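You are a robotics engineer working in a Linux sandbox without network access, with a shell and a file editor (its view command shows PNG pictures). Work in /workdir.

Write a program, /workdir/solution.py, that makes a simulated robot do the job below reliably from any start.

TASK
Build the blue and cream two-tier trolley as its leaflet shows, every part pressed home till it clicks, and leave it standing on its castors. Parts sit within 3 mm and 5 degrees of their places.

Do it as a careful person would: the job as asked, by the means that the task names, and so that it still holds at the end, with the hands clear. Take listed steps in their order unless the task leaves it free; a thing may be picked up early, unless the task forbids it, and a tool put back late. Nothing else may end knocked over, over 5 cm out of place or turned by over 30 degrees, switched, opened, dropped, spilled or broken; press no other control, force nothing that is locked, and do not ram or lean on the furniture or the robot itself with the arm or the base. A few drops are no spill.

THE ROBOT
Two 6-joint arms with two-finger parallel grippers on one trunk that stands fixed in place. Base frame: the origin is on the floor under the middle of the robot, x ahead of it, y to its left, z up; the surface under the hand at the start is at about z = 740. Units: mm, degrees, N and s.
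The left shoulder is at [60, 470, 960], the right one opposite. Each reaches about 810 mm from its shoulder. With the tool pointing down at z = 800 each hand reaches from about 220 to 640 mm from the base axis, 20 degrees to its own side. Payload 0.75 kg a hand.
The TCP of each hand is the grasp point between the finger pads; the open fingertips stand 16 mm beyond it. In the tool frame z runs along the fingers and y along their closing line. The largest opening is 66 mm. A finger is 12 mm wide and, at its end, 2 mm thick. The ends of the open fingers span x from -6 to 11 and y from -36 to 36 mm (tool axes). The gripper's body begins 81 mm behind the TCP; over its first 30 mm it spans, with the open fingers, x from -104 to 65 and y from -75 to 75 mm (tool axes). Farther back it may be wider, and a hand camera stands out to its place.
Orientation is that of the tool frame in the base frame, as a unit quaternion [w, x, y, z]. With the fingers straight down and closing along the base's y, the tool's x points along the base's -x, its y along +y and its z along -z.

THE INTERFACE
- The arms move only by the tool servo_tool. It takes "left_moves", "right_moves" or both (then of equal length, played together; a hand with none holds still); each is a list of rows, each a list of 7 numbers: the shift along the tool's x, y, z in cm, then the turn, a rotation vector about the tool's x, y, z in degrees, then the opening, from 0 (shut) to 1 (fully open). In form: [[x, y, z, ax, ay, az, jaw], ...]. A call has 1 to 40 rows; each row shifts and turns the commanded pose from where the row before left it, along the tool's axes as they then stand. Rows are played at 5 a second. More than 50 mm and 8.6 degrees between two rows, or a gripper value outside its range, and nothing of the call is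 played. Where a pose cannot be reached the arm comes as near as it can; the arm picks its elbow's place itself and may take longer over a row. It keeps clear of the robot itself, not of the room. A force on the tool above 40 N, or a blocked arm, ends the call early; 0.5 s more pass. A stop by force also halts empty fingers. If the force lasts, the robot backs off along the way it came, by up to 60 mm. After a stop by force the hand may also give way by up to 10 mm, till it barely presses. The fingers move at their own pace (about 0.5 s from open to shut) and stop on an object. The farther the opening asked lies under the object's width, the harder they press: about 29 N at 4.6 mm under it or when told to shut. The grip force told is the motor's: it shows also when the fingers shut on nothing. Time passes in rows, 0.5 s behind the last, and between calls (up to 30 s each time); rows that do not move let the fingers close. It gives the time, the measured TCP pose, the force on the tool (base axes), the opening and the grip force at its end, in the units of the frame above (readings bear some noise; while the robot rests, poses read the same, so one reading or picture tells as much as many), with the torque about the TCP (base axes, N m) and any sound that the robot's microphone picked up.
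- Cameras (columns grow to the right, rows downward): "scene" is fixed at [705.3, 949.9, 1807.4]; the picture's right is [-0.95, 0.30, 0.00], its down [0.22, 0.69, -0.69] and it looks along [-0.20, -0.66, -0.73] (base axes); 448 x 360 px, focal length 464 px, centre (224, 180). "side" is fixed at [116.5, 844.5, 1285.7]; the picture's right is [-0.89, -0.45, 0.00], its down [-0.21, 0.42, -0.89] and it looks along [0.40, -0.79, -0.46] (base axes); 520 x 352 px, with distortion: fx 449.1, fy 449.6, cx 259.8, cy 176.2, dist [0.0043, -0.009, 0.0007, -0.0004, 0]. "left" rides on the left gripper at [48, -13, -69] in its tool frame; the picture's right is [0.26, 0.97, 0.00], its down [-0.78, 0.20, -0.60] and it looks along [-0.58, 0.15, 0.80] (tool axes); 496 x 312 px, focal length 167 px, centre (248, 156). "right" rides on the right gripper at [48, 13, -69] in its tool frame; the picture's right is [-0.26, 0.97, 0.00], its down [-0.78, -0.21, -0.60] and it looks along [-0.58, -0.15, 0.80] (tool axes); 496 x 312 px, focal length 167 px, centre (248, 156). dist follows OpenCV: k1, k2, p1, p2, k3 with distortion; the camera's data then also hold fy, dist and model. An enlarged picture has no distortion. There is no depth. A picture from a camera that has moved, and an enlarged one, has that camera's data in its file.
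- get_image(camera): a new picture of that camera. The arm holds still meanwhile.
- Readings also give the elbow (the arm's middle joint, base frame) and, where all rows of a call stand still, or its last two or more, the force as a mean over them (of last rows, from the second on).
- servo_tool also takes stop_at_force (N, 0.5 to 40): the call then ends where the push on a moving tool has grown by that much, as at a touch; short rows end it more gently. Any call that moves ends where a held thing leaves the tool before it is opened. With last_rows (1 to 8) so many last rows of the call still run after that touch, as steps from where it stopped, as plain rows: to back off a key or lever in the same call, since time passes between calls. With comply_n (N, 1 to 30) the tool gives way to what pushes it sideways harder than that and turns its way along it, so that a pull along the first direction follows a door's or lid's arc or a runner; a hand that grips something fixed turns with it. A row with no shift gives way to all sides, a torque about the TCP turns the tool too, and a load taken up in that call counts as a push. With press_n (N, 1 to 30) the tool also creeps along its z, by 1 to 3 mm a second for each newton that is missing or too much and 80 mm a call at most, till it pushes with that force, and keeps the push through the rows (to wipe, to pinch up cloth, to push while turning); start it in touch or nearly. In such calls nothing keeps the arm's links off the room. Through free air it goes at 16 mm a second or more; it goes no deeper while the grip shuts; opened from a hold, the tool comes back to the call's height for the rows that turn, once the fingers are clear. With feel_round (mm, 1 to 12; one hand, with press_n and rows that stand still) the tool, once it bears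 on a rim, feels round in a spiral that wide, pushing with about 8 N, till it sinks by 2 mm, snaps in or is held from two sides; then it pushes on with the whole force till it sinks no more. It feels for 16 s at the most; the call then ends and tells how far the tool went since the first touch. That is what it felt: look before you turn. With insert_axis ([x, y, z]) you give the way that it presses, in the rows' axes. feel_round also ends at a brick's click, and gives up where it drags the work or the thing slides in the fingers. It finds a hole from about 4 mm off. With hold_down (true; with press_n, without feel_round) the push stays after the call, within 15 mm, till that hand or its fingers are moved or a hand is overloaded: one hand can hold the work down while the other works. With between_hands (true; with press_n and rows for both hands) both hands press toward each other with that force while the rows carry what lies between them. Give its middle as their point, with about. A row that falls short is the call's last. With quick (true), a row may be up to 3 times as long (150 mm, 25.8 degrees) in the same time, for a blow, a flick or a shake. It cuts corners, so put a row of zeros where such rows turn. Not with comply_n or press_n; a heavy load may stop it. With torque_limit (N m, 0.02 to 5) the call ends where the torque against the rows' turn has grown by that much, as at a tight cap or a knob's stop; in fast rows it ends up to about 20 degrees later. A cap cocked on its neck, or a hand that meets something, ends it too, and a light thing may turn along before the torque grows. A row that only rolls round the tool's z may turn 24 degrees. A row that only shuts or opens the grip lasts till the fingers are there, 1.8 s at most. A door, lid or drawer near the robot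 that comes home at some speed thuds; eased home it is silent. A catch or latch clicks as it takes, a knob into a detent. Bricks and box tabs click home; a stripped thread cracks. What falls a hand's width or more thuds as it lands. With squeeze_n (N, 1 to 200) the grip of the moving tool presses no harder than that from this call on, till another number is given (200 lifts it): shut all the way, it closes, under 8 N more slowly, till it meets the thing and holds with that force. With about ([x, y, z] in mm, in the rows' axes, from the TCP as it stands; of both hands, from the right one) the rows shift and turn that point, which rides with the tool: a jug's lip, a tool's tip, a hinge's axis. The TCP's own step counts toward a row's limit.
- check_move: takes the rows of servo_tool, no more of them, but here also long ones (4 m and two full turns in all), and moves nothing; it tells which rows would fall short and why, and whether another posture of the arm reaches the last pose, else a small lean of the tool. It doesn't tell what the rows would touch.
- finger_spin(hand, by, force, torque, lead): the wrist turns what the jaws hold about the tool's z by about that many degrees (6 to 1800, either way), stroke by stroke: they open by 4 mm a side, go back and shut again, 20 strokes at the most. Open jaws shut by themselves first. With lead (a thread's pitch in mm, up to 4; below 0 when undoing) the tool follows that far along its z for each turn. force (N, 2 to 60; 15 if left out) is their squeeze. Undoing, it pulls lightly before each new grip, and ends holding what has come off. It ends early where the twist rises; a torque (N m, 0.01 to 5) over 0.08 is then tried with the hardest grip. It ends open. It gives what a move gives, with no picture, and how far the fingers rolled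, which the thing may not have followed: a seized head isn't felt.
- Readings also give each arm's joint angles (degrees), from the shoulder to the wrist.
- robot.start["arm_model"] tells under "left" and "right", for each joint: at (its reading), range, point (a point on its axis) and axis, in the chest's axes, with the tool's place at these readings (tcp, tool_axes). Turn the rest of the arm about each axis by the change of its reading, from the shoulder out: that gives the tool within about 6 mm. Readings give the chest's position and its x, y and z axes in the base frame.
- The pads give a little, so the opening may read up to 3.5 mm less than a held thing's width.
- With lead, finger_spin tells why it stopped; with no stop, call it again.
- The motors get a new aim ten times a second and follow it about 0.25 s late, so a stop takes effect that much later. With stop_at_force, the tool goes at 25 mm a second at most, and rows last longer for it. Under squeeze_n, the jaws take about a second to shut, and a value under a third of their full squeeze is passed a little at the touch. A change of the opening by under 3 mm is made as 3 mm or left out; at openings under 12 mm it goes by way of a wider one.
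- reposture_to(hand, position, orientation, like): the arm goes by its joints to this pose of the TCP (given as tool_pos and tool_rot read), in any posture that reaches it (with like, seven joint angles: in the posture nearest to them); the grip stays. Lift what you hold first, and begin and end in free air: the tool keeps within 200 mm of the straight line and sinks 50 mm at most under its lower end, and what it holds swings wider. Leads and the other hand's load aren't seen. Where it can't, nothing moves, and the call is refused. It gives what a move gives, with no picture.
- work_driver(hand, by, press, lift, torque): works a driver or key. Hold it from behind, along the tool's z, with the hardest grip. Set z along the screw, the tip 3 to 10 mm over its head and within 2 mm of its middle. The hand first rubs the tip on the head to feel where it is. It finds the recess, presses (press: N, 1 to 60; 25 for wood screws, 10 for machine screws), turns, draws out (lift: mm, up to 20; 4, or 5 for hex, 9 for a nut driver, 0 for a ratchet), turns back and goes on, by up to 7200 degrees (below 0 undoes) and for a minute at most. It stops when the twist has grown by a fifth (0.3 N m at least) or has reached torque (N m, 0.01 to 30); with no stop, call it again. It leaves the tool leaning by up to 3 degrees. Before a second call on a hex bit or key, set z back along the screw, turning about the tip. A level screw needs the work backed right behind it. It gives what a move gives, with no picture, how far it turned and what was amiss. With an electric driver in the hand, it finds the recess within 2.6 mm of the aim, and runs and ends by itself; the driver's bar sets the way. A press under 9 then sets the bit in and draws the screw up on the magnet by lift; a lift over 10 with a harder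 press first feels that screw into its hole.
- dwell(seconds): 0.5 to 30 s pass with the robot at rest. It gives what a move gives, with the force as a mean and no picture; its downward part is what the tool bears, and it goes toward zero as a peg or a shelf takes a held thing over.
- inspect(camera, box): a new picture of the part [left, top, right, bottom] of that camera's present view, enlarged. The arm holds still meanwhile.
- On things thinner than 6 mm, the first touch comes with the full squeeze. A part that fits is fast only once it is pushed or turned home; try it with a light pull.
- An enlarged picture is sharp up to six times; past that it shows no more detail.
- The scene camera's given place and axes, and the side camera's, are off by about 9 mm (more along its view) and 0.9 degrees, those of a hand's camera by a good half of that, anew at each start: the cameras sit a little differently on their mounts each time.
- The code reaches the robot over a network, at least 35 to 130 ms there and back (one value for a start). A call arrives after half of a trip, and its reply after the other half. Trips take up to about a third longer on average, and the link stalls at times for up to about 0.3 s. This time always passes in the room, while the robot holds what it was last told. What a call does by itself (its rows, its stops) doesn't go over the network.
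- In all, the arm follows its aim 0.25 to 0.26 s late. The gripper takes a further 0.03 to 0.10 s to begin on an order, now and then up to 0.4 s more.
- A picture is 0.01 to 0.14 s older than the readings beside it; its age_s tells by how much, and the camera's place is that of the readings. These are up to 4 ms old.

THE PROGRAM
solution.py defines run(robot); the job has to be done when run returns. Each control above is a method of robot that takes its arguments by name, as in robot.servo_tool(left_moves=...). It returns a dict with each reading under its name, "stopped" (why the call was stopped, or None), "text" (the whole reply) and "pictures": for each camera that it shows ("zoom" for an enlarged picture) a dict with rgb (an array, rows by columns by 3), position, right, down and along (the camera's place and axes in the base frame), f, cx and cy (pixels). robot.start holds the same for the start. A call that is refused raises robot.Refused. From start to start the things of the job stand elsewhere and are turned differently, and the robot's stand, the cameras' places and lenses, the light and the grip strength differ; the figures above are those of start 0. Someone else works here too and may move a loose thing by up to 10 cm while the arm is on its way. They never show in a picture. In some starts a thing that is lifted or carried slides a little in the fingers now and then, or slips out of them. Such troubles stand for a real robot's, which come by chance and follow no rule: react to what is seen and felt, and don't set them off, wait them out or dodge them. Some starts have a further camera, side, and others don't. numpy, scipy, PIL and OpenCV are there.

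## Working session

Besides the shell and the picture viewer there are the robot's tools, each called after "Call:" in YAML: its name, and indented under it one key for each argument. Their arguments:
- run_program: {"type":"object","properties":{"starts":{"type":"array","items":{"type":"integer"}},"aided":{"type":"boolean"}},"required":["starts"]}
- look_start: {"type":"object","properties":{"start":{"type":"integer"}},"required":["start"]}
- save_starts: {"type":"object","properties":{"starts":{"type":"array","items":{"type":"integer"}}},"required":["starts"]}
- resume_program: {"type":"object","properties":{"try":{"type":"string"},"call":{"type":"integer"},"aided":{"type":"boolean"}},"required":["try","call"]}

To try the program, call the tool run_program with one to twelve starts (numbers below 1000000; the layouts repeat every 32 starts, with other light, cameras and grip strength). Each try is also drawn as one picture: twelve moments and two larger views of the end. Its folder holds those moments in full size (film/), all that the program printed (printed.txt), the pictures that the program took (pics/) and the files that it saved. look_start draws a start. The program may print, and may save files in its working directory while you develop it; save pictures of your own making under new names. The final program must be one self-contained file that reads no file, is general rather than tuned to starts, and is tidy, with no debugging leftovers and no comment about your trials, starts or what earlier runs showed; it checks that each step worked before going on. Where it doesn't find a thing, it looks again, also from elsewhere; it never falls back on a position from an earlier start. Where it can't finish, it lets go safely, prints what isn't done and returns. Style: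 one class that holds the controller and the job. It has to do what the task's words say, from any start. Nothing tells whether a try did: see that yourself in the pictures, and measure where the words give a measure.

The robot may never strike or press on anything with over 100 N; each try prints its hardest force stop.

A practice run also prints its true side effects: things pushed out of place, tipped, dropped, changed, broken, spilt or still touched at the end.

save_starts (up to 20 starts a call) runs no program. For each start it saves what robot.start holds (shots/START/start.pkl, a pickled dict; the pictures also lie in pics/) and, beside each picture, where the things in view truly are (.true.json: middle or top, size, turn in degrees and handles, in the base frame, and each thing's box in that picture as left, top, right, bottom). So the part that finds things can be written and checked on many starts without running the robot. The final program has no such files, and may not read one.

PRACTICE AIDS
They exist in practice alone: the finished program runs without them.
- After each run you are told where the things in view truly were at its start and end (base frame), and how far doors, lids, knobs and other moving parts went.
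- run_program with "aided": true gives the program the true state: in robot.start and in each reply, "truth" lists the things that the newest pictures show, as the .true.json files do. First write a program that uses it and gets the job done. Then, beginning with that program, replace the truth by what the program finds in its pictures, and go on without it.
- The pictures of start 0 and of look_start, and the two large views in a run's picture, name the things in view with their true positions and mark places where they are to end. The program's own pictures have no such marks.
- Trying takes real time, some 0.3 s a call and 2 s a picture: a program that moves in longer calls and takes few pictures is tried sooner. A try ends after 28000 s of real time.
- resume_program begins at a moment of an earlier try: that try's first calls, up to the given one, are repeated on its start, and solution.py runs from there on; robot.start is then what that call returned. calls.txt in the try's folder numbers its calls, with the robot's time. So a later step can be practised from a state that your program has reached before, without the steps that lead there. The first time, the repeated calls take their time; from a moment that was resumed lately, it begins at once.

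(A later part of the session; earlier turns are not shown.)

```bash
cd /workdir && cat src/10_math.py src/30_parts.py
```

```text
"""Builds the two-tier trolley: castors, turn over, tubes, upper tray, end caps.

Lengths are in mm, angles in degrees and forces in N; a pose is a 4 x 4 matrix.
The arms calibrate themselves on the pinwheel pattern of the blue tray, and all
places are measured in the frame that results, with the table top at TABLE.
"""
from itertools import product
from types import SimpleNamespace as Record

import cv2
import numpy as np
from scipy.spatial import cKDTree
from scipy.spatial.transform import Rotation

X, Y, Z = np.eye(3)
HANDS = ("left", "right")
SIDE = {"left": 1, "right": -1}
OTHER = {"left": "right", "right": "left"}
TABLE = 740.0


# ---------------------------------------------------------------- geometry

def rot(vector):
    return Rotation.from_rotvec(np.asarray(vector, float), degrees=True).as_matrix()


def rotvec(R):
    return Rotation.from_matrix(R).as_rotvec(degrees=True)


def about(axis, angle):
    """Rotation matrices about coordinate axis 0, 1 or 2."""
    angle = np.radians(angle)
    R = np.zeros(np.shape(angle) + (3, 3))
    i, j = (axis + 1) % 3, (axis + 2) % 3
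    R[..., axis, axis] = 1
    R[..., i, i] = R[..., j, j] = np.cos(angle)
    R[..., j, i] = np.sin(angle)
    R[..., i, j] = -np.sin(angle)
    return R


def norm(v):
    return np.linalg.norm(v, axis=-1)


def unit(v):
    return np.asarray(v, float) / norm(v)[..., None]


def heading(v):
    return np.degrees(np.arctan2(v[..., 1], v[..., 0]))


def frame(R=np.eye(3), p=(0, 0, 0)):
    R, p = np.asarray(R, float), np.asarray(p, float)
    T = np.zeros(np.broadcast_shapes(R.shape[:-2], p.shape[:-1]) + (4, 4))
    T[..., :3, :3], T[..., :3, 3], T[..., 3, 3] = R, p, 1
    return T


def shift(p):
    return frame(p=p)


def turn(axis, angle):
    return frame(about(axis, angle))


def twist(x):
    return frame(rot(x[:3]), x[3:6])


def inv(T):
    R = np.swapaxes(T[..., :3, :3], -1, -2)
    return frame(R, -(R @ T[..., :3, 3:])[..., 0])


def place(T, points):
    """Points given in the axes of T (one pose or many), in the outer axes."""
    points = np.asarray(points, float)
    origin = T[..., None, :3, 3] if points.ndim > 1 else T[..., :3, 3]
    return points @ np.swapaxes(T[..., :3, :3], -1, -2) + origin


def between(A, B, n):
    """n poses on the straight way from A (left out) to B."""
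    s = np.arange(1, n + 1)[:, None] / n
    R = rot(s * rotvec(B[:3, :3] @ A[:3, :3].T)) @ A[:3, :3]
    return frame(R, A[:3, 3] + s * (B[:3, 3] - A[:3, 3]))


def squared(R):
    u, _, vt = np.linalg.svd(R)
    return u @ vt


def flat(xy, z=0.0):
    return np.c_[xy, np.full(len(xy), z)]


def grid(*values):
    """The columns of all combinations of the values."""
    return np.array(list(product(*values)), float).T


def box(T, size):
    return Record(T=T, half=np.array(size, float) / 2)


def box_distance(solid, points):
    d = np.abs((points - solid.T[:3, 3]) @ solid.T[:3, :3]) - solid.half
    return norm(np.maximum(d, 0)) + np.minimum(d.max(-1), 0)


def fit(residual, x, weights, scales, step=0.02):
    """Robust Gauss-Newton fit with a prior that pulls x to zero."""
    x, weights = np.array(x, float), np.asarray(weights, float)
    for scale in scales:
        r = residual(x)
        J = np.array([residual(x + d) - r for d in step * np.eye(len(x))]) / step
        Jw = J / (1 + (r / scale) ** 2) ** 2
        x -= np.linalg.solve(Jw @ J.T + np.diag(weights ** 2 + 1e-3), Jw @ r + weights ** 2 * x)
    return x


# ---------------------------------------------------------------- the arms

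UPPER_ARM, FOREARM, HAND = np.array([59.55, 0, 300]), 300.0, 199.75
JOINT_RANGE = np.array([[-172, 172], [-100, 67], [28, 172], [-168, 168], [-100, 121], [-168, 168]])
JOINT_SIGN = {"left": np.array([-1, 1, 1, -1, 1, -1]), "right": np.ones(6)}
SAG = np.array([0, 0.158, 0.17, 1.3, 1.1, 0])            # degrees per N m of own weight
GIVE = np.array([1.33, 0.21, 0.23, 3.0, 1.3, 3.0])       # degrees per N m of load
FRICTION = np.array([0.22, 0.25, 0.27, 0.1, 0.07, 0.26])  # degrees by which a joint trails,
DRAG = np.array([0, 0.064, 0.055, 0, 0, 0])               # and how many more per N m
STILL = np.array([0.015, 0.015, 0.025, 0.03, 0.02, 0.1])  # steps too small to turn a joint round for
OPENING = 66.0
PLATFORM = (410, 2000, 1690)  # what the arms stand on, as a box round the origin
IMAGE_SIZE = np.array([496, 312])


def chain(q):
    """Elbow, wrist and tool pose from the shoulder, for joint angles q."""
    base = about(2, q[..., 0])
    elbow = base @ about(1, q[..., 1]) @ UPPER_ARM
    forearm = base @ about(1, q[..., 1] + q[..., 2])
    wrist = elbow + FOREARM * forearm[..., 2]
    R = forearm @ about(2, q[..., 3]) @ about(1, q[..., 4]) @ about(2, q[..., 5])
    return elbow, wrist, frame(R, wrist + HAND * R[..., 2])


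def unchain(T, flip):
    """Joint angles for tool poses T (nan out of reach); flip is the sign of the wrist's bend."""
    R = T[..., :3, :3]
    wrist = T[..., :3, 3] - HAND * R[..., 2]
    upper, far = norm(UPPER_ARM), norm(wrist)
    crank = np.degrees(np.arctan2(UPPER_ARM[0], UPPER_ARM[2]))
    with np.errstate(invalid="ignore"):
        bend = np.arccos((far ** 2 - upper ** 2 - FOREARM ** 2) / (2 * upper * FOREARM))
        rise = np.arccos((far ** 2 + upper ** 2 - FOREARM ** 2) / (2 * upper * far))
    q1 = heading(wrist)
    q2 = np.degrees(np.arctan2(norm(wrist[..., :2]), wrist[..., 2]) - rise) - crank
    q3 = np.degrees(bend) + crank
    M = np.swapaxes(about(2, q1) @ about(1, q2 + q3), -1, -2) @ R
    q4 = heading(flip * M[..., :2, 2])
    q5 = np.degrees(np.arctan2(flip * norm(M[..., :2, 2]), M[..., 2, 2]))
    q6 = np.degrees(np.arctan2(flip * M[..., 2, 1], -flip * M[..., 2, 0]))
    return np.stack([q1, q2, q3, q4, q5, q6], -1)


def allowed(q):
    return ((q > JOINT_RANGE[:, 0]) & (q < JOINT_RANGE[:, 1])).all(-1)


def strain(q):
    """A cost for postures near full stretch, near a joint's end or with a straight wrist."""
    ends = np.minimum(q - JOINT_RANGE[:, 0], JOINT_RANGE[:, 1] - q)
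    bend = np.abs(q[..., 4])
    cost = 30 * (np.clip(1 - ends / [20, 20, 36, 20, 20, 20], 0, 1) ** 2).sum(-1) + 40 * np.clip(2 - bend / 18, 0, 2) ** 2
    return np.where(allowed(q) & (bend > 13), cost + 0.08 * np.abs(q[..., 3]), np.inf)


def weight_torque(q):
    """What the arm's own weight asks of each joint, in N m."""
    elbow, wrist, T = chain(q)
    pitch = about(2, q[..., 0])[..., 1]
    bend = (about(2, q[..., 0]) @ about(1, q[..., 1] + q[..., 2]) @ about(2, q[..., 3]))[..., 1]
    hand = 53 * T[..., :3, 2]
    forearm = hand + 1.2 * (wrist - elbow)
    moments = [0 * hand, forearm + 2.01 * elbow, forearm, hand, hand, 0 * hand]
    axes = [pitch, pitch, pitch, unit(wrist - elbow), bend, bend]
    return np.stack([9.81e-3 * (np.cross(Z, m) * a).sum(-1) for m, a in zip(moments, axes)], -1)


def jacobian(q, point):
    """How a point of the tool moves with each joint, in mm per degree."""
    p = place(chain(q + np.r_[np.zeros((1, 6)), 0.01 * np.eye(6)])[2], point)
    return (p[1:] - p[0]).T / 0.01


def torques(q, point, force):
    """What the joints must add, in N m, for a point of the tool to exert a force."""
    return np.degrees(force @ jacobian(q, point)) / 1000


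def command_for(q, sense, load=0):
    """What the joints must be told so that, moving in that sense, they reach q and exert a load."""
    weight = weight_torque(q)
    return q - SAG * weight + GIVE * load + sense * (FRICTION + DRAG * np.abs(load - weight))


def camera_mount(hand):
    s = SIDE[hand]
    axes = [[0.2565 * s, 0.9665, 0], [-0.776, 0.205 * s, -0.5965], [-0.576, 0.1543 * s, 0.8025]]
    return frame(squared(np.array(axes).T), [48, -13.3 * s, -69.5])


def pointing(yaw, tilt, roll=0):
    """Tool axes: fingers down, then tilted toward the heading yaw, then rolled about themselves."""
    return about(2, yaw) @ about(1, -np.asarray(tilt)) @ np.diag([-1.0, 1, -1]) @ about(2, roll)


def hand_spheres(hand, opening):
    """Spheres (x, y, z, radius) that cover the gripper, with a margin that grows from the tips."""
    spheres = []
    for z, side in product((15, 11, 6, 0, -8, -18, -30, -44, -60), (1, -1)):
        radius = np.interp(z, [-60, -30, 0, 15], [13, 10.5, 3.2, 1.2])
        low, high = np.interp(z, [-60, -30, 15], [-24, -18, -2.5]), np.interp(z, [-60, -30, 15], [31, 20, 9.5])
        y = side * (opening / 2 + radius + 0.05 * (16 - z))
        for x in np.linspace(low + radius, high - radius, 3):
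            spheres.append([x, y, z, radius + 0.04 * (15 - z)])
    spheres += [[x, y, -96, 29] for x, y in product((-13, 13), (-54, -27, 0, 27, 54))]
    spheres += [[50, y - 13 * SIDE[hand], -82, 24] for y in (-10, 10)]
    spheres += [[-55, 0, -114, 33], [-84, 0, -118, 33], [0, 0, -135, 40], [0, 0, -170, 40]]
    return np.array(spheres)


def level(T, height):
    """The pose of a tray that lies flat at that height, either way up."""
    return frame(about(2, heading(T[:3, 0])) @ about(0, 180 * (T[2, 2] < 0)), [*T[:2, 3], height])


# ---------------------------------------------------------------- the small parts
# A part's frame lies at the end that goes into a socket, z along the part. A castor's wheel
# trails toward x and turns about y. Shapes are lists of convex pieces.

def lathe(*profile, arc=(0, 345), n=24):
    circle = about(2, np.linspace(*arc, n))[:, :2, 0]
    return np.vstack([flat(radius * circle, z) for radius, z in profile])


AXLE = np.array([8.5, 0, 36.3])
WHEEL = frame(np.c_[X, Z, -Y], AXLE)
TUBE_LENGTH, TUBE_PITCH, TUBE_REST_HEIGHT = 180.0, 45.0, 22.0
SHAPES = {
    "castor": [lathe((5.4, 0), (6.2, 1.2), (6.2, 15)), lathe((7.85, 15), (7.85, 18)), lathe((6.9, 18), (6.9, 32)),
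               place(WHEEL, lathe((13, -11.9), (13.8, -11), (13.8, 11), (13, 11.9))),
               place(WHEEL, lathe((16.1, -10.5), (16.1, 10.5), arc=(-177, -10), n=12))],
    "cap": [lathe((5.4, 0), (6.2, 1.2), (6.2, 9)), lathe((9.1, 9), (9.1, 17.5), (7, 22))],
    "tube": [lathe((6.2, 0), (6.2, TUBE_LENGTH))]}
MIDDLE = {"castor": np.array([5, 0, 28.0]), "cap": np.array([0, 0, 14.0]), "tube": Z * TUBE_LENGTH / 2}
RESTS = {  # the ways in which a part comes to lie
    "castor": [about(1, pitch) for pitch in (59, -91, 0, 15, 35)] + [about(0, 90), about(0, -90)],
    "cap": [about(1, 90), np.eye(3), about(1, 180)]}
BLOCKS = {"cap strip": (50, (200, 44, 14)), "castor block": (60, (236, 56, 22))}  # hole pitch, size
TRAY_BLUE = np.array([0.70, 1, 1.22])
FINGER = ((18, -4, 11, 4), (-30, -20, 21, 24), (-50, -26, 33, 31), (-75, -32, 33, 38))  # z, x range, thickness
CALIBRATION_VIEWS = (  # yaw, tilt and roll of the left tool, and the camera's distance
    (0, 0, 0, 230), (10, 25, -30, 260), (-30, 30, 40, 210), (-45, 45, 0, 300), (-50, 80, 25, 260),
    (-85, 70, -50, 250), (-80, 25, 20, 200), (-140, 10, 0, 240), (-100, -15, 0, 170), (-60, 0, 60, 280),
    (-40, 15, -70, 170), (-10, 50, 60, 220))


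def part_box(kind, T):
    points = np.vstack(SHAPES[kind])
    return box(T @ shift((points.min(0) + points.max(0)) / 2), np.ptp(points, axis=0) - 2)


def corners(solid, margin=0):
    return place(solid.T, grid((1, -1), (1, -1), (1, -1)).T * (solid.half + margin))


def paint(image, pixels, value=1):
    """Fills the convex hull of the pixels."""
    hull = cv2.convexHull(np.round((np.clip(pixels, -4000, 4000) - 0.5) * 8).astype(np.int32))
    cv2.fillConvexPoly(image, hull, value, shift=3)


def hues(rgb, blur=0.8):
    """Red over green and green over blue, as logarithms, and the brightness."""
    light = np.log(cv2.GaussianBlur(rgb.astype(np.float32), (0, 0), blur) + 4)
    return light[..., 0] - light[..., 1], light[..., 1] - light[..., 2], np.exp(light[..., 1])


def blueness(rgb):
    """From -1 on wood, paper and cream plastic to 1 on blue plastic."""
    red, green, _ = hues(rgb)
    return np.clip(-(red + green + 0.12) / 0.12, -1, 1)


def partness(rgb):
    """Like blueness, but it takes in the castors' dark grey hubs and cuts edges in their middle."""
    r, g, b = cv2.split(cv2.GaussianBlur(rgb.astype(np.float32), (0, 0), 0.9))
    share = np.interp(r, [60, 110], [0.82, 1.05]).astype(np.float32)
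    return np.clip((b - share * r - 2) / (0.1 * r + 4), -1, 1)


def creamness(rgb):
    """From -1 on wood and blue plastic to 1 on cream plastic."""
    red, green, _ = hues(rgb)
    return np.clip(np.minimum((0.115 - red) / 0.06, (green - 0.07) / 0.06), -1, 1)


def bar(length, width, yaw, reach, at=(0, 0)):
    """A square picture, reach pixels from middle to edge, of a turned rectangle."""
    u, v = np.meshgrid(*[np.arange(-reach, reach + 1)] * 2)
    p = np.stack([u, v], -1) @ about(2, yaw)[:2, :2] - at
    return np.clip(np.array([length, width]) / 2 + 0.5 - np.abs(p), 0, 1).prod(-1).astype(np.float32)


def best_turns(image, kernel, yaws):
    """The best response of a turned kernel at each pixel, and the yaw that gives it."""
    responses = np.array([cv2.filter2D(image, -1, kernel(yaw), borderType=cv2.BORDER_CONSTANT) for yaw in yaws])
    return responses.max(0), np.asarray(yaws)[responses.argmax(0)]


def edge_points(evidence, covered):
    """Points, finer than a pixel, where the evidence changes its sign."""
    contours, _ = cv2.findContours((evidence > 0).astype(np.uint8), cv2.RETR_LIST, cv2.CHAIN_APPROX_NONE)
    u, v = np.vstack([c[::3, 0] for c in contours if len(c) > 60] + [np.zeros((0, 2), int)]).T
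    blocked = cv2.dilate(np.pad(covered[1:-1, 1:-1], 1, constant_values=True).astype(np.uint8), np.ones((7, 7)))
    u, v = u[blocked[v, u] == 0], v[blocked[v, u] == 0]
    slope = np.c_[cv2.Sobel(evidence, -1, 1, 0)[v, u], cv2.Sobel(evidence, -1, 0, 1)[v, u]] / 8
    steep = norm(slope)[:, None] + 1e-6
    return np.c_[u, v] + 0.5 - slope / steep * np.clip(evidence[v, u, None] / steep, 0, 1)


def outline_distance(view, T, shape, pixels):
    """How far the pixels lie outside the outline of a shape, in mm at the shape."""
    distances = []
    for piece in shape:
        hull = cv2.convexHull(project(view, place(T, piece)).astype(np.float32))[:, 0].astype(float)
        edges = np.roll(hull, -1, 0) - hull
        long = norm(edges) > 0.05
        normals = unit(edges[long]) @ [[0, -1], [1, 0]]
        distances.append((pixels @ normals.T - (hull[long] * normals).sum(1)).max(1))
    return np.min(distances, 0) * place(inv(view.T), place(T, shape[-1].mean(0)))[2] / view.f


def fit_outline(views, T, kind, prior, reach=(3, 2, 1.2, 0.8)):
    """Moves a part, from T, until its outline lies on the edges in the views.

    The prior weighs turns about and shifts along the part's own axes.
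    """
    def pose(x):
        return T @ shift(MIDDLE[kind]) @ twist(x) @ shift(-MIDDLE[kind])

    x = np.zeros(6)
    for limit in reach:
        near = [v.edges[np.abs(outline_distance(v, pose(x), SHAPES[kind], v.edges)) < 1.5 * limit] for v in views]
        x = fit(lambda x: np.concatenate([outline_distance(v, pose(x), SHAPES[kind], p) for v, p in zip(views, near)]),
                x, prior, [limit, limit], step=0.05)
    return pose(x)


def agreement(views, T, kind):
    """The mean evidence inside the outline of a part, over the views."""
    total, area = 0.0, 1.0
    for view in views:
        inside = np.zeros(view.evidence.shape, np.uint8)
        for piece in SHAPES[kind]:
            paint(inside, project(view, place(T, piece)))
        total += view.evidence[(inside > 0) & ~view.covered].sum()
        area += ((inside > 0) & ~view.covered).sum()
    return total / area


def match_part(views, kind, point, floor):
    """The resting pose near a point whose outline covers most evidence, and how much that is in mm²."""
    plane, reach, play = shift([*point[:2], floor + 12]), 48, 24
    maps = []
    for view in views:
        evidence = Record(**{**vars(view), "rgb": np.where(view.covered, 0, view.evidence).astype(np.float32)})
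        image, seen = rectify(evidence, plane, (reach + play, reach + play), 1)
        maps.append(image * seen)
    best = (-np.inf, None)
    for rest, yaw in product(RESTS[kind], range(0, 360, 10)):
        if kind == "cap" and abs(rest[2, 2]) > 0.9 and yaw:
            continue
        T = frame(about(2, yaw) @ rest) @ shift(-MIDDLE[kind])
        T = shift([*point[:2], floor - place(T, np.vstack(SHAPES[kind]))[:, 2].min()]) @ T
        score = 0
        for view, image in zip(views, maps):
            shadow, eye = np.zeros((2 * reach, 2 * reach), np.float32), view.T[:3, 3] - plane[:3, 3]
            for piece in SHAPES[kind]:
                rays = place(T, piece) - view.T[:3, 3]
                paint(shadow, (eye - rays * eye[2] / rays[:, 2:])[:, :2] + reach + 0.5)
            score = score + cv2.matchTemplate(image, shadow, cv2.TM_CCORR) / len(views)
        _, top, _, at = cv2.minMaxLoc(score)
        if top > best[0]:
            best = (top, shift([at[0] - play, at[1] - play, 0]) @ T)
    return best


# ---------------------------------------------------------------- ways to hold things

PAD = np.array([3.5, 0, 16])  # the middle of the fingertips' edge, in the tool's axes
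HOLDS = {  # the opening for each hold, and the widths that it may read
    "wheel": (36, 19.5, 25), "stem": (24, 9, 16), "hood": (50, 26, 34), "cap": (27, 14.5, 19.5), "tube": (26, 9, 14),
    "wall": (24, 0.7, 5)}
SEAT = {"castor": 15, "cap": 9, "tube": 19}
HOOK = np.array([  # a peg's way into a socket: toward the shoulder, up, its lean, and the force
    [-4, 9, 16, 0], [-4, 4, 16, 0], [-4, 1, 16, 1], [-4, -0.5, 16, 3], [-1, -1, 16, 4], [2, -1.5, 16, 4],
    [5, -2, 16, 4], [7, -2, 16, 4], [7, -2.5, 12, 4], [6, -3, 8, 4], [5, -4, 4, 4], [4, -5, 0, 4], [3, -7, 0, 4]])
PUSHES = ((9, 0, 0), (16, 0, 0), (22, 0, 0), (27, 0, 0), (25, 4, 0), (25, 0, 4), (25, -4, 0), (25, 0, -4), (31, 0, 0))


def upright(across, origin):
    """The frame with z up whose y lies along a level direction."""
    return frame(about(2, heading(across) - 90), origin)


def fingers(pitch, flip, tips):
    """The tool pitched about y, with the middle of its fingertips at a point."""
    return frame(about(1, pitch) @ pointing(flip, 0), tips) @ shift(-PAD)


def slope(T):
    return np.degrees(np.arcsin(T[2, 2]))


def grasps(hold, T):
    """Tool poses that take a lying castor or cap by a hold, their costs, and the part's pose in the tool.

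    A castor that is held by its wheel swings freely; its pose is then that of its axle, with z along the tool.
    """
    if hold == "wheel":
        pitch, flip, yaw, roll = grid(range(-50, 51, 10), (0, 180), (0, -12, 12, -24, 24), (0, -8, 8, -16, 16))
        grip = fingers(0, flip, -10 * Z)
        poses = upright(T[:3, 1], place(T, AXLE)) @ turn(2, yaw) @ turn(0, roll) @ turn(1, pitch) @ grip
        return poses, np.abs(yaw) + 1.5 * np.abs(roll) + pitch ** 2 / 80, inv(grip)
    pitch, flip, yaw, roll = grid(range(-45, 51, 5), (0, 180), (0, -6, 6), (0, -6, 6))
    lean, tilt = np.radians(pitch + slope(T)), np.radians(pitch)
    if hold == "stem":
        along = 13.5 - 6.5 / np.cos(lean) - 4.8 * np.maximum(np.tan(lean), 0)
        cost = np.where(np.abs(pitch + slope(T) + 5) < 21, (pitch + slope(T)) ** 2 / 20, np.inf)
    else:
        along, cost = 10 + 6 * np.cos(tilt), 0 * pitch
    points = place(T, np.outer(along, Z))
    depth = np.minimum(points[:, 2] - TABLE - 1.2 - 6 * np.abs(np.sin(tilt)) - np.abs(roll) / 4, 6)
    sideways = -depth * np.tan(tilt) * (hold == "stem")
    grip = fingers(pitch, flip, np.c_[sideways, 0 * depth, -depth])
    poses = upright(np.cross(Z, T[:3, 2]), points) @ turn(2, yaw) @ turn(0, roll) @ grip
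    cost = cost + 2 * np.abs(yaw) + 2 * np.abs(roll) + np.where(depth < 1.5, np.inf, 0)
    return poses, cost, inv(grip) @ turn(1, 90 - slope(T)) @ shift(-np.outer(along, Z))


def wall_grips(x, y, pitch, flip):
    """Tool poses, in a tray's axes, that pinch the wall at (x, y) from the open side."""
    return frame(about(2, np.where(np.abs(y) < WALLS[1], 90, 0)), np.stack([x, y, 0 * x], -1)) @ fingers(pitch, flip, Z * 12)


HOOD_GRIPS = np.array([shift([8.3, 0, 30]) @ turn(0, lean) @ turn(2, flip) @ fingers(0, 0, -Z * 7)
                       for lean, flip in product((0, 15, -15, 30, -30), (90, -90))])


def approach(poses, back=(55, 20, 0)):
    """Ways that lead along the tool to the poses."""
    return poses[..., None, :, :] @ shift(-np.outer(back, Z))
```

```bash
cd /workdir && cat src/50_control.py src/20_pattern.py
```

```text
class TrolleyBuilder:
    """The controller of both arms and the job."""

    def __init__(self, robot):
        self.robot, self.reading = robot, robot.start
        self.arms = {hand: Record(
            shoulder=np.add(robot.start["arm_model"][hand]["point"][1], robot.start["chest position"]),
            offsets=np.zeros(6), base=np.eye(4), eye=camera_mount(hand), command=None, sense=np.ones(6),
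            opening=OPENING, hold=None, inside=None, load=np.zeros((0, 4)),
            gain=np.ones(3, np.float32)) for hand in HANDS}
        self.focal = robot.start["pictures"]["left"]["f"]
        self.solids, self.trays, self.parts = {"platform": box(np.eye(4), PLATFORM)}, {}, {}
        self.fitted = {kind: set() for kind in SHAPES}
        for hand, arm in self.arms.items():
            arm.base = shift(arm.shoulder)
            self.solids[hand] = box(shift(arm.shoulder - 100 * Z), [200, 200, 260])
        self.snaps = 0
        self.random = np.random.default_rng(0)

    # ------------------------------------------------------------ readings and kinematics

    def call(self, control, **arguments):
        self.reading = getattr(self.robot, control)(**arguments)
        for line in self.reading["text"].splitlines():
            if line.startswith("heard"):
                self.snaps += line.count("snap") + line.count("click")
        return not self.reading["stopped"]

    def joints(self, hand):
        """The joint readings, sharpened by the finer reading of the tool's place."""
        q = np.delete(self.reading[hand + "_joint angles"], 2) * JOINT_SIGN[hand]
        miss = self.reading[hand + "_tool_pos"] - self.arms[hand].shoulder - chain(q)[2][:3, 3]
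        return q + np.linalg.pinv(jacobian(q, np.zeros(3)), 1e-2) @ miss

    def forward(self, hand, q):
        arm = self.arms[hand]
        return arm.base @ chain(q + arm.offsets)[2]

    def pose(self, hand):
        return self.forward(hand, self.joints(hand))

    def width(self, hand):
        return self.reading[hand + "_grip_width"]

    def inverse(self, hand, T, near=None):
        """Joint angles for tool poses, with the wrist nearest to a posture; nan where there are none."""
        arm = self.arms[hand]
        near = self.joints(hand) if near is None else near
        both = np.array([unchain(inv(arm.base) @ T, flip) - arm.offsets for flip in (1, -1)])
        both[~allowed(both)] = np.nan
        way = np.nan_to_num(np.abs(both - near).sum(-1), nan=np.inf)
        return np.where((way[0] <= way[1])[..., None], both[0], both[1])

    # ------------------------------------------------------------ room

    def body(self, hand, q, opening=None, load=None):
        """Centres and radii of the spheres that cover the forearm, the hand and its load."""
        arm = self.arms[hand]
        spheres = np.r_[hand_spheres(hand, self.width(hand) if opening is None else opening),
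                        arm.load if load is None else load]
        elbow, wrist, T = chain(q + arm.offsets)
        along = np.linspace(0, 1, 7)[:, None]
        forearm = place(arm.base, wrist[..., None, :] * (1 - along) + elbow[..., None, :] * along)
        return (np.concatenate([place(arm.base @ T, spheres[:, :3]), forearm], -2),
                np.r_[spheres[:, 3], np.full(7, 45)])

    def room(self, hand, q, opening=None, load=None, ignore=()):
        """The gap that each posture leaves to the table, the things on it and the other arm."""
        gap = np.full(len(q), -np.inf)
        valid = ~np.isnan(q).any(-1)
        if not valid.any():
            return gap
        centres, radii = self.body(hand, q[valid], opening, load)
        least = np.full(centres.shape[:2], 100.0) if "table" in ignore else centres[..., 2] - TABLE + 3
        low, high = centres.min(0), centres.max(0)
        for name, solid in self.solids.items():
            close = box_distance(solid, (low + high) / 2) - norm(high - low) / 2 - radii < 30
            if name not in ignore and close.any():
                least[:, close] = np.minimum(least[:, close], box_distance(solid, centres[:, close]))
        if "arm" not in ignore:
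            others, sizes = self.body(OTHER[hand], self.joints(OTHER[hand]))
            apart, index = cKDTree(others).query(centres[:, ::3], distance_upper_bound=150)
            least[:, ::3] = np.minimum(least[:, ::3], apart - np.r_[sizes, 0][index] - 25)
        gap[valid] = np.minimum((least - radii).min(-1), 30)
        return gap

    def way_room(self, hand, a, b, margin):
        """Whether the straight way between two postures is free; its ends may be tighter."""
        steps = int(np.abs((b - a) * [3, 3, 2, 1, 1, 0.7]).max() / 4) + 3
        gap = self.room(hand, np.linspace(a, b, steps))
        ramp = np.arange(steps) * 2.0
        return (gap >= np.minimum(margin, np.minimum(gap[0] + ramp, gap[-1] + ramp[::-1]) - 2)).all()

    def route(self, hand, goal, margin=12):
        """Postures that lead to the goal through free air."""
        start = self.joints(hand)
        if self.way_room(hand, start, goal, margin):
            return [goal]
        ends = []
        for q in (start, goal):
            T = self.forward(hand, q)
            moves = [shift(Z * up) @ T @ shift(-Z * back) for up, back in product((0, 50, 120, 220), (0, 60, 140))]
            options = np.r_[self.inverse(hand, np.array(moves[1:]), q), [self.home(hand)],
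                            q + self.random.normal(size=(20, 6)) * [15, 15, 15, 20, 25, 20] - [0, 20, 0, 0, 0, 0]]
            options = options[allowed(options) & (np.abs(options[:, 4]) > 10) & (self.room(hand, options) > margin)]
            ends.append([q] + [via for via in options if self.way_room(hand, q, via, margin)])
        pairs = sorted(product(*ends), key=lambda p: norm(np.diff([start, *p, goal], axis=0)).sum())
        for a, b in pairs[1:200]:
            if self.way_room(hand, a, b, margin):
                return [q for q in (a, b) if q is not start and q is not goal] + [goal]
        raise RuntimeError(f"no free way for the {hand} arm")

    def effort(self, hand, ways):
        """The strain of following each way, a row of tool poses, with the better bend of the wrist."""
        arm = self.arms[hand]
        return np.min([strain(unchain(inv(arm.base) @ ways, flip) - arm.offsets).max(-1) for flip in (1, -1)], 0)

    def plan(self, hand, ways, cost=0, margin=0, **room):
        """The best of several ways, each a row of tool poses, that the arm can follow; or None."""
        arm = self.arms[hand]
        q = np.concatenate([unchain(inv(arm.base) @ ways, flip) - arm.offsets for flip in (1, -1)])
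        cost = (np.tile(cost + np.zeros(len(ways)), 2) + strain(q).max(1)
                + 0.02 * np.abs(q[:, 0] - self.joints(hand)).sum(1))
        cost[np.isnan(cost) | (np.abs(q - np.roll(q, 1, 1))[:, 1:] > 50).any((1, 2))] = np.inf
        order, best = np.argsort(cost)[:np.isfinite(cost).sum()], None
        for some in np.array_split(order, len(order) * q.shape[1] // 150 + 1):
            if len(some) == 0 or (best and cost[some[0]] > best.cost):
                break
            gap = self.room(hand, q[some].reshape(-1, 6), **room).reshape(len(some), -1).min(1) - margin
            total = np.where(gap > 0, cost[some] + 20 * np.exp(-np.abs(gap) / 3), np.inf)
            i = some[total.argmin()]
            if total.min() < (best.cost if best else np.inf):
                best = Record(hand=hand, index=i % len(ways), poses=ways[i % len(ways)], q=q[i], cost=total.min())
        return best

    # ------------------------------------------------------------ motion

    @staticmethod
    def home(hand):
        return np.array([-15.0 * SIDE[hand], -25, 105, 0, 85, 0])

    def swing(self, hand, q):
        """Goes straight through joint space, and so learns again what the arm is commanded to."""
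        arm = self.arms[hand]
        sense = np.tanh((q - self.joints(hand)) / 0.3)
        command = command_for(q, sense)
        T = chain(command)[2]
        done = self.call("reposture_to", hand=hand, position=(T[:3, 3] + arm.shoulder).tolist(),
                         orientation=np.roll(Rotation.from_matrix(T[:3, :3]).as_quat(), 1).tolist(),
                         like=np.insert(command * JOINT_SIGN[hand], 2, 0).tolist())
        arm.command, arm.sense = command if done else None, sense
        return done

    def travel(self, hand, goal):
        """Takes the hand through free air to a posture. False if something stopped it."""
        pending, refusals = self.route(hand, goal), 0
        while pending:
            try:
                if not self.swing(hand, pending[0]):
                    return False
                pending.pop(0)
            except self.robot.Refused:
                refusals += 1
                if refusals > 6:
                    raise RuntimeError(f"the {hand} arm refuses its way")
                start = self.joints(hand)
                share = min((0.5, 0.35, 0.65), key=lambda s: abs(start[4] + s * (pending[0] - start)[4]) < 12)
                pending.insert(0, start + share * (pending[0] - start))
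        return True

    def park(self, hand):
        if np.abs(self.joints(hand) - self.home(hand)).max() > 5:
            self.travel(hand, self.home(hand))

    def play(self, commands, **options):
        """Plays equally long lists of joint commands, each from the arm's present one. False if stopped."""
        q = np.array([[self.arms[hand].command, *commands[hand]] for hand in commands])
        needed = np.r_[True, (np.abs(np.diff(q, axis=1))[..., :3] > 0.1).any((0, 2))] | (np.arange(q.shape[1]) % 2 == 0)
        needed[-1] = True
        aims = chain(q[:, needed])[2]
        steps = inv(aims[:, :-1]) @ aims[:, 1:]
        turns = norm(rotvec(steps[..., :3, :3].reshape(-1, 3, 3))).reshape(steps.shape[:2])
        parts = np.maximum(turns / 5, norm(steps[..., :3, 3]) / 25).max(0).astype(int) + 1
        rows = {}
        for hand, moves in zip(commands, steps):
            pieces = [np.r_[[np.eye(4)], between(np.eye(4), move, n)] for move, n in zip(moves, parts)]
            moves = np.concatenate([inv(p[:-1]) @ p[1:] for p in pieces] + [[np.eye(4)] * 2])
            rows[hand] = np.c_[moves[:, :3, 3] / 10, rotvec(moves[:, :3, :3]),
                               np.full(len(moves), self.arms[hand].opening / OPENING)].tolist()
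        done = all(self.call("servo_tool", **{h + "_moves": rows[h][first:first + 40] for h in rows}, **options)
                   for first in range(0, parts.sum() + 2, 40))
        for hand in commands:
            self.arms[hand].command = commands[hand][-1] if done else None
        return done

    def follow(self, paths, forces=None, point=None, **options):
        """Takes one or both hands through equally long lists of poses. False if the call was stopped.

        With forces, a point of the tool exerts one of them at each pose. Wherever a joint turns
        round, a row of its own first takes up the joint's friction.
        """
        commands = {}
        for hand, poses in paths.items():
            arm, q = self.arms[hand], self.joints(hand)
            if arm.command is None:
                self.swing(hand, q)
            last, drift = arm.command, np.clip(arm.command - command_for(q, arm.sense), -1.5, 1.5)
            commands[hand] = []
            for i, T in enumerate(poses):
                goal = min((unchain(inv(arm.base) @ T, flip) - arm.offsets for flip in (1, -1)),
                           key=lambda option: np.abs(option - q).sum())
                self.expect(not np.isnan(goal).any(), f"a pose is out of the {hand} arm's reach")
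                sense = np.where(np.abs(goal - q) > STILL, np.sign(goal - q), arm.sense)
                load = 0 if forces is None else torques(goal + arm.offsets, point, forces[i])
                before, after = command_for(goal, arm.sense, load) + drift, command_for(goal, sense, load) + drift
                commands[hand] += [last + after - before, after]
                last, q, arm.sense = after, goal, sense
        return self.play(commands, **options)

    def glide(self, goals, step=10, **options):
        """Moves one or both hands along straight lines, by about step mm a row."""
        ways = [inv(self.pose(hand)) @ T for hand, T in goals.items()]
        n = int(max(max(norm(T[:3, 3]) / step, norm(rotvec(T[:3, :3])) / 4) for T in ways)) + 1
        return self.follow({hand: between(self.pose(hand), T, n) for hand, T in goals.items()}, **options)

    def eased(self, hand, T, point, weights):
        """A pose that brings a point of the tool to its place at T, and spares the stiff joints a reversal.

        The weights tell how many mm a degree about each of the tool's axes is worth.
        """
        q = self.joints(hand)
        moves = inv(self.pose(hand)) @ np.r_[self.forward(hand, q + 0.01 * np.eye(6)), [T]]
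        effects = np.c_[place(moves, point) - point, rotvec(moves[:, :3, :3]) * weights]
        options = []
        for free in product((1, 0), repeat=3):
            J = effects[:6].T / 0.01 * [*free, 1, 1, 1]
            change = np.linalg.solve(J.T @ J + 0.02 * np.eye(6), J.T @ effects[6])
            turned = (change * self.arms[hand].sense < -STILL)[:3]
            options.append((norm(J @ change - effects[6]) ** 2 + turned @ [0.4, 1.2, 1.2], change))
        return self.forward(hand, q + min(options, key=lambda option: option[0])[1])

    def creep(self, hand, poses, point, weights=0.6):
        """Takes a point of the tool through close poses, with a fresh reading before each."""
        return all(self.follow({hand: [self.eased(hand, T, point, weights)]}, comply_n=30) for T in poses)

    def settle(self, hand, T, point=np.zeros(3), tolerance=0.4, weights=0.6):
        """Glides to a pose in free air and corrects what is left over. False if it doesn't get there."""
        def miss():
            return norm(place(self.pose(hand), point) - place(T, point))

        if miss() > 4 and not self.glide({hand: T}, 6, comply_n=30):
            return False
        for _ in range(5):
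            if not tolerance < miss() < 15 or not self.creep(hand, [T], point, weights):
                break
        return miss() < 3

    def grip(self, hands, opening, **options):
        """Opens or shuts the fingers of a hand, or of several, to an opening in mm."""
        hands = [hands] if hands in HANDS else hands
        for hand in hands:
            self.arms[hand].opening = opening
        self.call("servo_tool", **{h + "_moves": [[0] * 6 + [opening / OPENING]] * 2 for h in hands}, **options)

    # ------------------------------------------------------------ looking

    def picture(self, hand, target=None, size=None):
        """A picture from a hand; with a target, enlarged to take in size mm around it."""
        self.call("dwell", seconds=0.5)
        q = self.joints(hand)
        T = self.forward(hand, q) @ self.arms[hand].eye
        if target is None:
            reply = self.robot.get_image(camera=hand)
        else:
            p = place(inv(T), target)
            half = IMAGE_SIZE / 2 * np.clip(size * self.focal / p[2] / IMAGE_SIZE[1], 1 / 6, 1)
            middle = np.clip(IMAGE_SIZE / 2 + self.focal * p[:2] / p[2], half, IMAGE_SIZE - half)
            reply = self.robot.inspect(camera=hand, box=[int(v) for v in (*middle - half, *middle + half)])
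        shot = reply["pictures"][hand if target is None else "zoom"]
        return Record(rgb=shot["rgb"] * self.arms[hand].gain, f=shot["f"], centre=np.array([shot["cx"], shot["cy"]]),
                      T=T, q=q, hand=hand, opening=self.width(hand))

    def covered(self, view, names=()):
        """The pixels that show the hand's own fingers or one of the named solids."""
        mask = np.zeros(view.rgb.shape[:2], np.uint8)
        tool = view.T @ inv(self.arms[view.hand].eye)
        for side, sections in product((1, -1), zip(FINGER, FINGER[1:])):
            paint(mask, project(view, place(tool, [[x, side * (view.opening / 2 + y), z] for z, *span, thick in sections
                                                   for x, y in product(span, (-1, thick))])))
        for name in set(names) & set(self.solids):
            ends = corners(self.solids[name], 1)
            points = (ends[:, None, None] + (ends[:, None] - ends[:, None, None]) * np.linspace(0, 1, 12)[:, None])
            points = points.reshape(-1, 3)
            points = points[place(inv(view.T), points)[:, 2] > 40]
            if len(points):
                paint(mask, project(view, points))
        return mask > 0

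    def hidden(self, eyes, target, ignore=()):
        """Whether a solid stands between each eye and the target."""
        way = unit(eyes - target)[:, None] * np.arange(10, 150, 5)[:, None] + target
        blocked = np.zeros(len(eyes), bool)
        for name, solid in self.solids.items():
            if name not in ignore:
                blocked |= (box_distance(solid, way) < 4).any(1)
        return blocked

    def viewpoint(self, hand, target, distance, direction=Z, ignore=(), avoid=()):
        """A free posture whose camera sees the target from about that direction and distance."""
        arm = self.arms[hand]
        bearing = heading(target - arm.shoulder)
        yaw, tilt, roll, far = grid(range(-90, 91, 30), (-30, -15, 0, 15, 30, 45, 60), (-60, -30, 0, 30, 60),
                                    (1, 1.3, 1.7))
        R = pointing(bearing + yaw, tilt, roll)
        sight = R @ unit([-0.25, 0.08 * SIDE[hand], 0.97])
        eyes = target - sight * (distance * far)[:, None]
        q = self.inverse(hand, frame(R, eyes - R @ arm.eye[:3, 3]))
        cost = (np.degrees(np.arccos(np.clip(-sight @ unit(direction), -1, 1))) + 50 * (far - 1)
                + 0.04 * np.abs(q - self.joints(hand)).sum(1) + 0.08 * np.abs(q[:, 3]) + 200 * (np.abs(q[:, 4]) < 15))
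        for view in avoid:
            cost += 90 * np.clip(1 - norm(unit(view.T[:3, 3] - target) + sight) / 0.65, 0, 1)
        order = np.argsort(cost)[:np.isfinite(cost).sum()]
        for some in np.array_split(order, len(order) // 40 + 1):
            good = some[(self.room(hand, q[some]) > 20) & ~self.hidden(eyes[some], target, ignore)]
            if len(good):
                return q[good[0]]
        return None

    def look(self, hand, target, distance, size=None, **wishes):
        """Goes to a viewpoint and takes a picture there; None if there is none."""
        q = self.viewpoint(hand, np.asarray(target, float), distance, **wishes)
        if q is None:
            return None
        self.travel(hand, q)
        return self.picture(hand, target if size else None, size)


# ---------------------------------------------------------------- the trays
# A tray's frame lies in the middle of its underside: x along it, z toward its rim.

TRAY = np.array([298.0, 177.0, 34.0])
FLOOR = 2.5  # where the pattern seems to lie when it is seen from the open side
SOCKETS = np.array([[x, y, 0] for x, y in product((140.3, -140.3), (79.6, -79.6))])
WALLS = np.array([147.8, 87.3])
CASTOR_HEIGHT = 35.1
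PITCH = np.array([33.84, 30.82])
PETALS = 9.15 * about(2, 32.5 + 90 * np.arange(4))[:, :2, 0]
CELLS = np.array(list(product(range(-8, 16), range(-8, 13), range(4))))
LATTICE = (CELLS[:, :2] - [3.5, 2]) * PITCH + PETALS[CELLS[:, 2]]
LATTICE_TREE = cKDTree(LATTICE)


def punched(i, j):
    """Whether the floor has a pinwheel in cell (i, j)."""
    return (i >= 0) & (i < 8) & (j >= 0) & (j < 5) & ~((j == 2) & ((i == 3) | (i == 4)))


def tray_box(T):
    return box(T @ shift(Z * TRAY[2] / 2), TRAY)


def project(view, points):
    p = place(inv(view.T), points)
    return view.centre + view.f * p[..., :2] / np.maximum(p[..., 2:], 1)


def onto(view, plane, pixels):
    """Where the pixels' rays meet the plane z = 0 of a frame, in that frame."""
    T = inv(plane) @ view.T
    rays = flat((pixels - view.centre) / view.f, 1) @ T[:3, :3].T
    return (T[:3, 3] - rays * (T[2, 3] / rays[:, 2:]))[:, :2]


def rectify(view, plane, extent, scale):
    """The picture as it lies on a plane, within +-extent, and where it covers the plane."""
    u, v = np.meshgrid(*(np.arange(-e, e, 1 / scale, dtype=np.float32) for e in extent))
    T = (inv(view.T) @ plane).astype(np.float32)
    x, y, z = (T[i, 0] * u + T[i, 1] * v + T[i, 3] for i in range(3))
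    u, v = (np.float32(c - 0.5) + np.float32(view.f) * a / np.maximum(z, 1) for c, a in zip(view.centre, (x, y)))
    height, width = view.rgb.shape[:2]
    seen = (z > 20) & (u > 0) & (u < width - 1) & (v > 0) & (v < height - 1)
    image = cv2.remap(view.rgb, np.clip(u, -1, width), np.clip(v, -1, height), cv2.INTER_LINEAR,
                      borderMode=cv2.BORDER_REPLICATE)
    return image.astype(np.float32), seen


def refine_plane(view, plane, points, pixels):
    K = np.array([[view.f, 0, view.centre[0]], [0, view.f, view.centre[1]], [0, 0, 1]])
    T = inv(view.T) @ plane
    r, t = cv2.solvePnPRefineLM(flat(points), np.ascontiguousarray(pixels), K, None,
                                cv2.Rodrigues(T[:3, :3])[0], T[:3, 3:].copy())
    return view.T @ frame(cv2.Rodrigues(r)[0], t.ravel())


def petal_spots(view, plane, extent=(230, 230), scale=1.5):
    """The middles of petal-sized dark spots, on the plane."""
    image, seen = rectify(view, plane, extent, scale)
    light = cv2.GaussianBlur(image[..., 2], (0, 0), 0.7)
    ground = cv2.morphologyEx(light, cv2.MORPH_CLOSE, np.ones((int(11 * scale) | 1,) * 2))
    dark = (light < 0.78 * (ground + 1)) | ~seen
    _, _, stats, middles = cv2.connectedComponentsWithStats(dark.astype(np.uint8), connectivity=4)
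    area = stats[:, 4] / scale ** 2
    return middles[(area > 22) & (area < 100) & (stats[:, 2:4].max(1) < 17 * scale)] / scale - extent


def seed_lattice(spots, tree, seed):
    """Lays the lattice on the spots round one of them: (pose in the plane, spots, lattice points)."""
    near = np.array(tree.query_ball_point(spots[seed], 42))
    offsets = (spots[near] - spots[seed]) @ [1, 1j]
    best, least = None, np.inf
    for neighbour, petal, way in product(tree.query(spots[seed], 3)[1][1:], (0, 1), (1, -1)):
        home = LATTICE[(CELLS == [3, 2, petal]).all(1)][0]
        spin = (PETALS[(petal + way) % 4] - PETALS[petal]) @ [1, 1j] / ((spots[neighbour] - spots[seed]) @ [1, 1j])
        turned = offsets * spin / abs(spin)
        miss, index = LATTICE_TREE.query(np.c_[turned.real, turned.imag] + home)
        if (miss < 5).sum() < 8:
            continue
        affine = np.linalg.lstsq(flat(spots[near][miss < 5], 1), LATTICE[index[miss < 5]], rcond=None)[0]
        miss, index = LATTICE_TREE.query(flat(spots[near], 1) @ affine)
        cost = np.minimum(miss, 3).mean() + 8 * np.abs(np.linalg.svd(affine[:2])[1] - 1).sum()
        if cost < least and (miss < 3).sum() >= 8:
            pose = shift([*spots[seed], 0]) @ turn(2, -np.degrees(np.angle(spin))) @ shift([*-home, 0])
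            best, least = (pose, near[miss < 3], index[miss < 3]), cost
    return best


def find_pattern(view, guess):
    """The pose of a tray's pattern near the plane of guess, or None."""
    spots = petal_spots(view, guess)
    if len(spots) < 20:
        return None
    pixels, tree = project(view, place(guess, flat(spots))), cKDTree(spots)
    regular = np.abs(tree.query(spots, 3)[0][:, 1:] - 13).max(1) < 2.5
    crowd = regular * np.array([len(near) for near in tree.query_ball_point(spots, 36)])
    used, cells, pose = np.zeros(len(spots), bool), None, None
    for seed in np.argsort(-crowd)[:10]:
        start = None if used[seed] or used.mean() > 0.7 else seed_lattice(spots, tree, seed)
        if start is None:
            continue
        T = refine_plane(view, guess @ start[0], LATTICE[start[2]], pixels[start[1]])
        for radius, tolerance in ((60, 3), (90, 3), (140, 2.5), (400, 2.5), (400, 1.3)):
            miss, index = LATTICE_TREE.query(onto(view, T, pixels))
            good = (miss < tolerance) & (norm(spots - spots[seed]) < radius)
            if good.sum() < 8:
                break
            T = refine_plane(view, T, LATTICE[index[good]], pixels[good])
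        if good.sum() > max(used.sum(), 19):
            used, cells, pose = good, index[good], T
    if pose is None:
        return None
    (i, j), expected = CELLS[cells, :2].T, place(inv(pose), guess[:3, 3])[:2]
    ranking = sorted(((punched(i - a, j - b).sum() - norm(PITCH * [a, b] - expected) / 25, a, b)
                      for a, b in product(range(-5, 6), range(-4, 5))), reverse=True)
    score, a, b = ranking[0]
    inside = punched(i - a, j - b)
    points, pixels = LATTICE[cells[inside]] - PITCH * [a, b], pixels[used][inside]
    pose = refine_plane(view, pose @ shift([*PITCH * [a, b], 0]), points, pixels)
    if pose[:3, 0] @ guess[:3, 0] < 0:
        pose, points = pose @ turn(2, 180), -points
    return Record(T=pose, points=points, pixels=pixels, view=view, lead=score - ranking[1][0])
```

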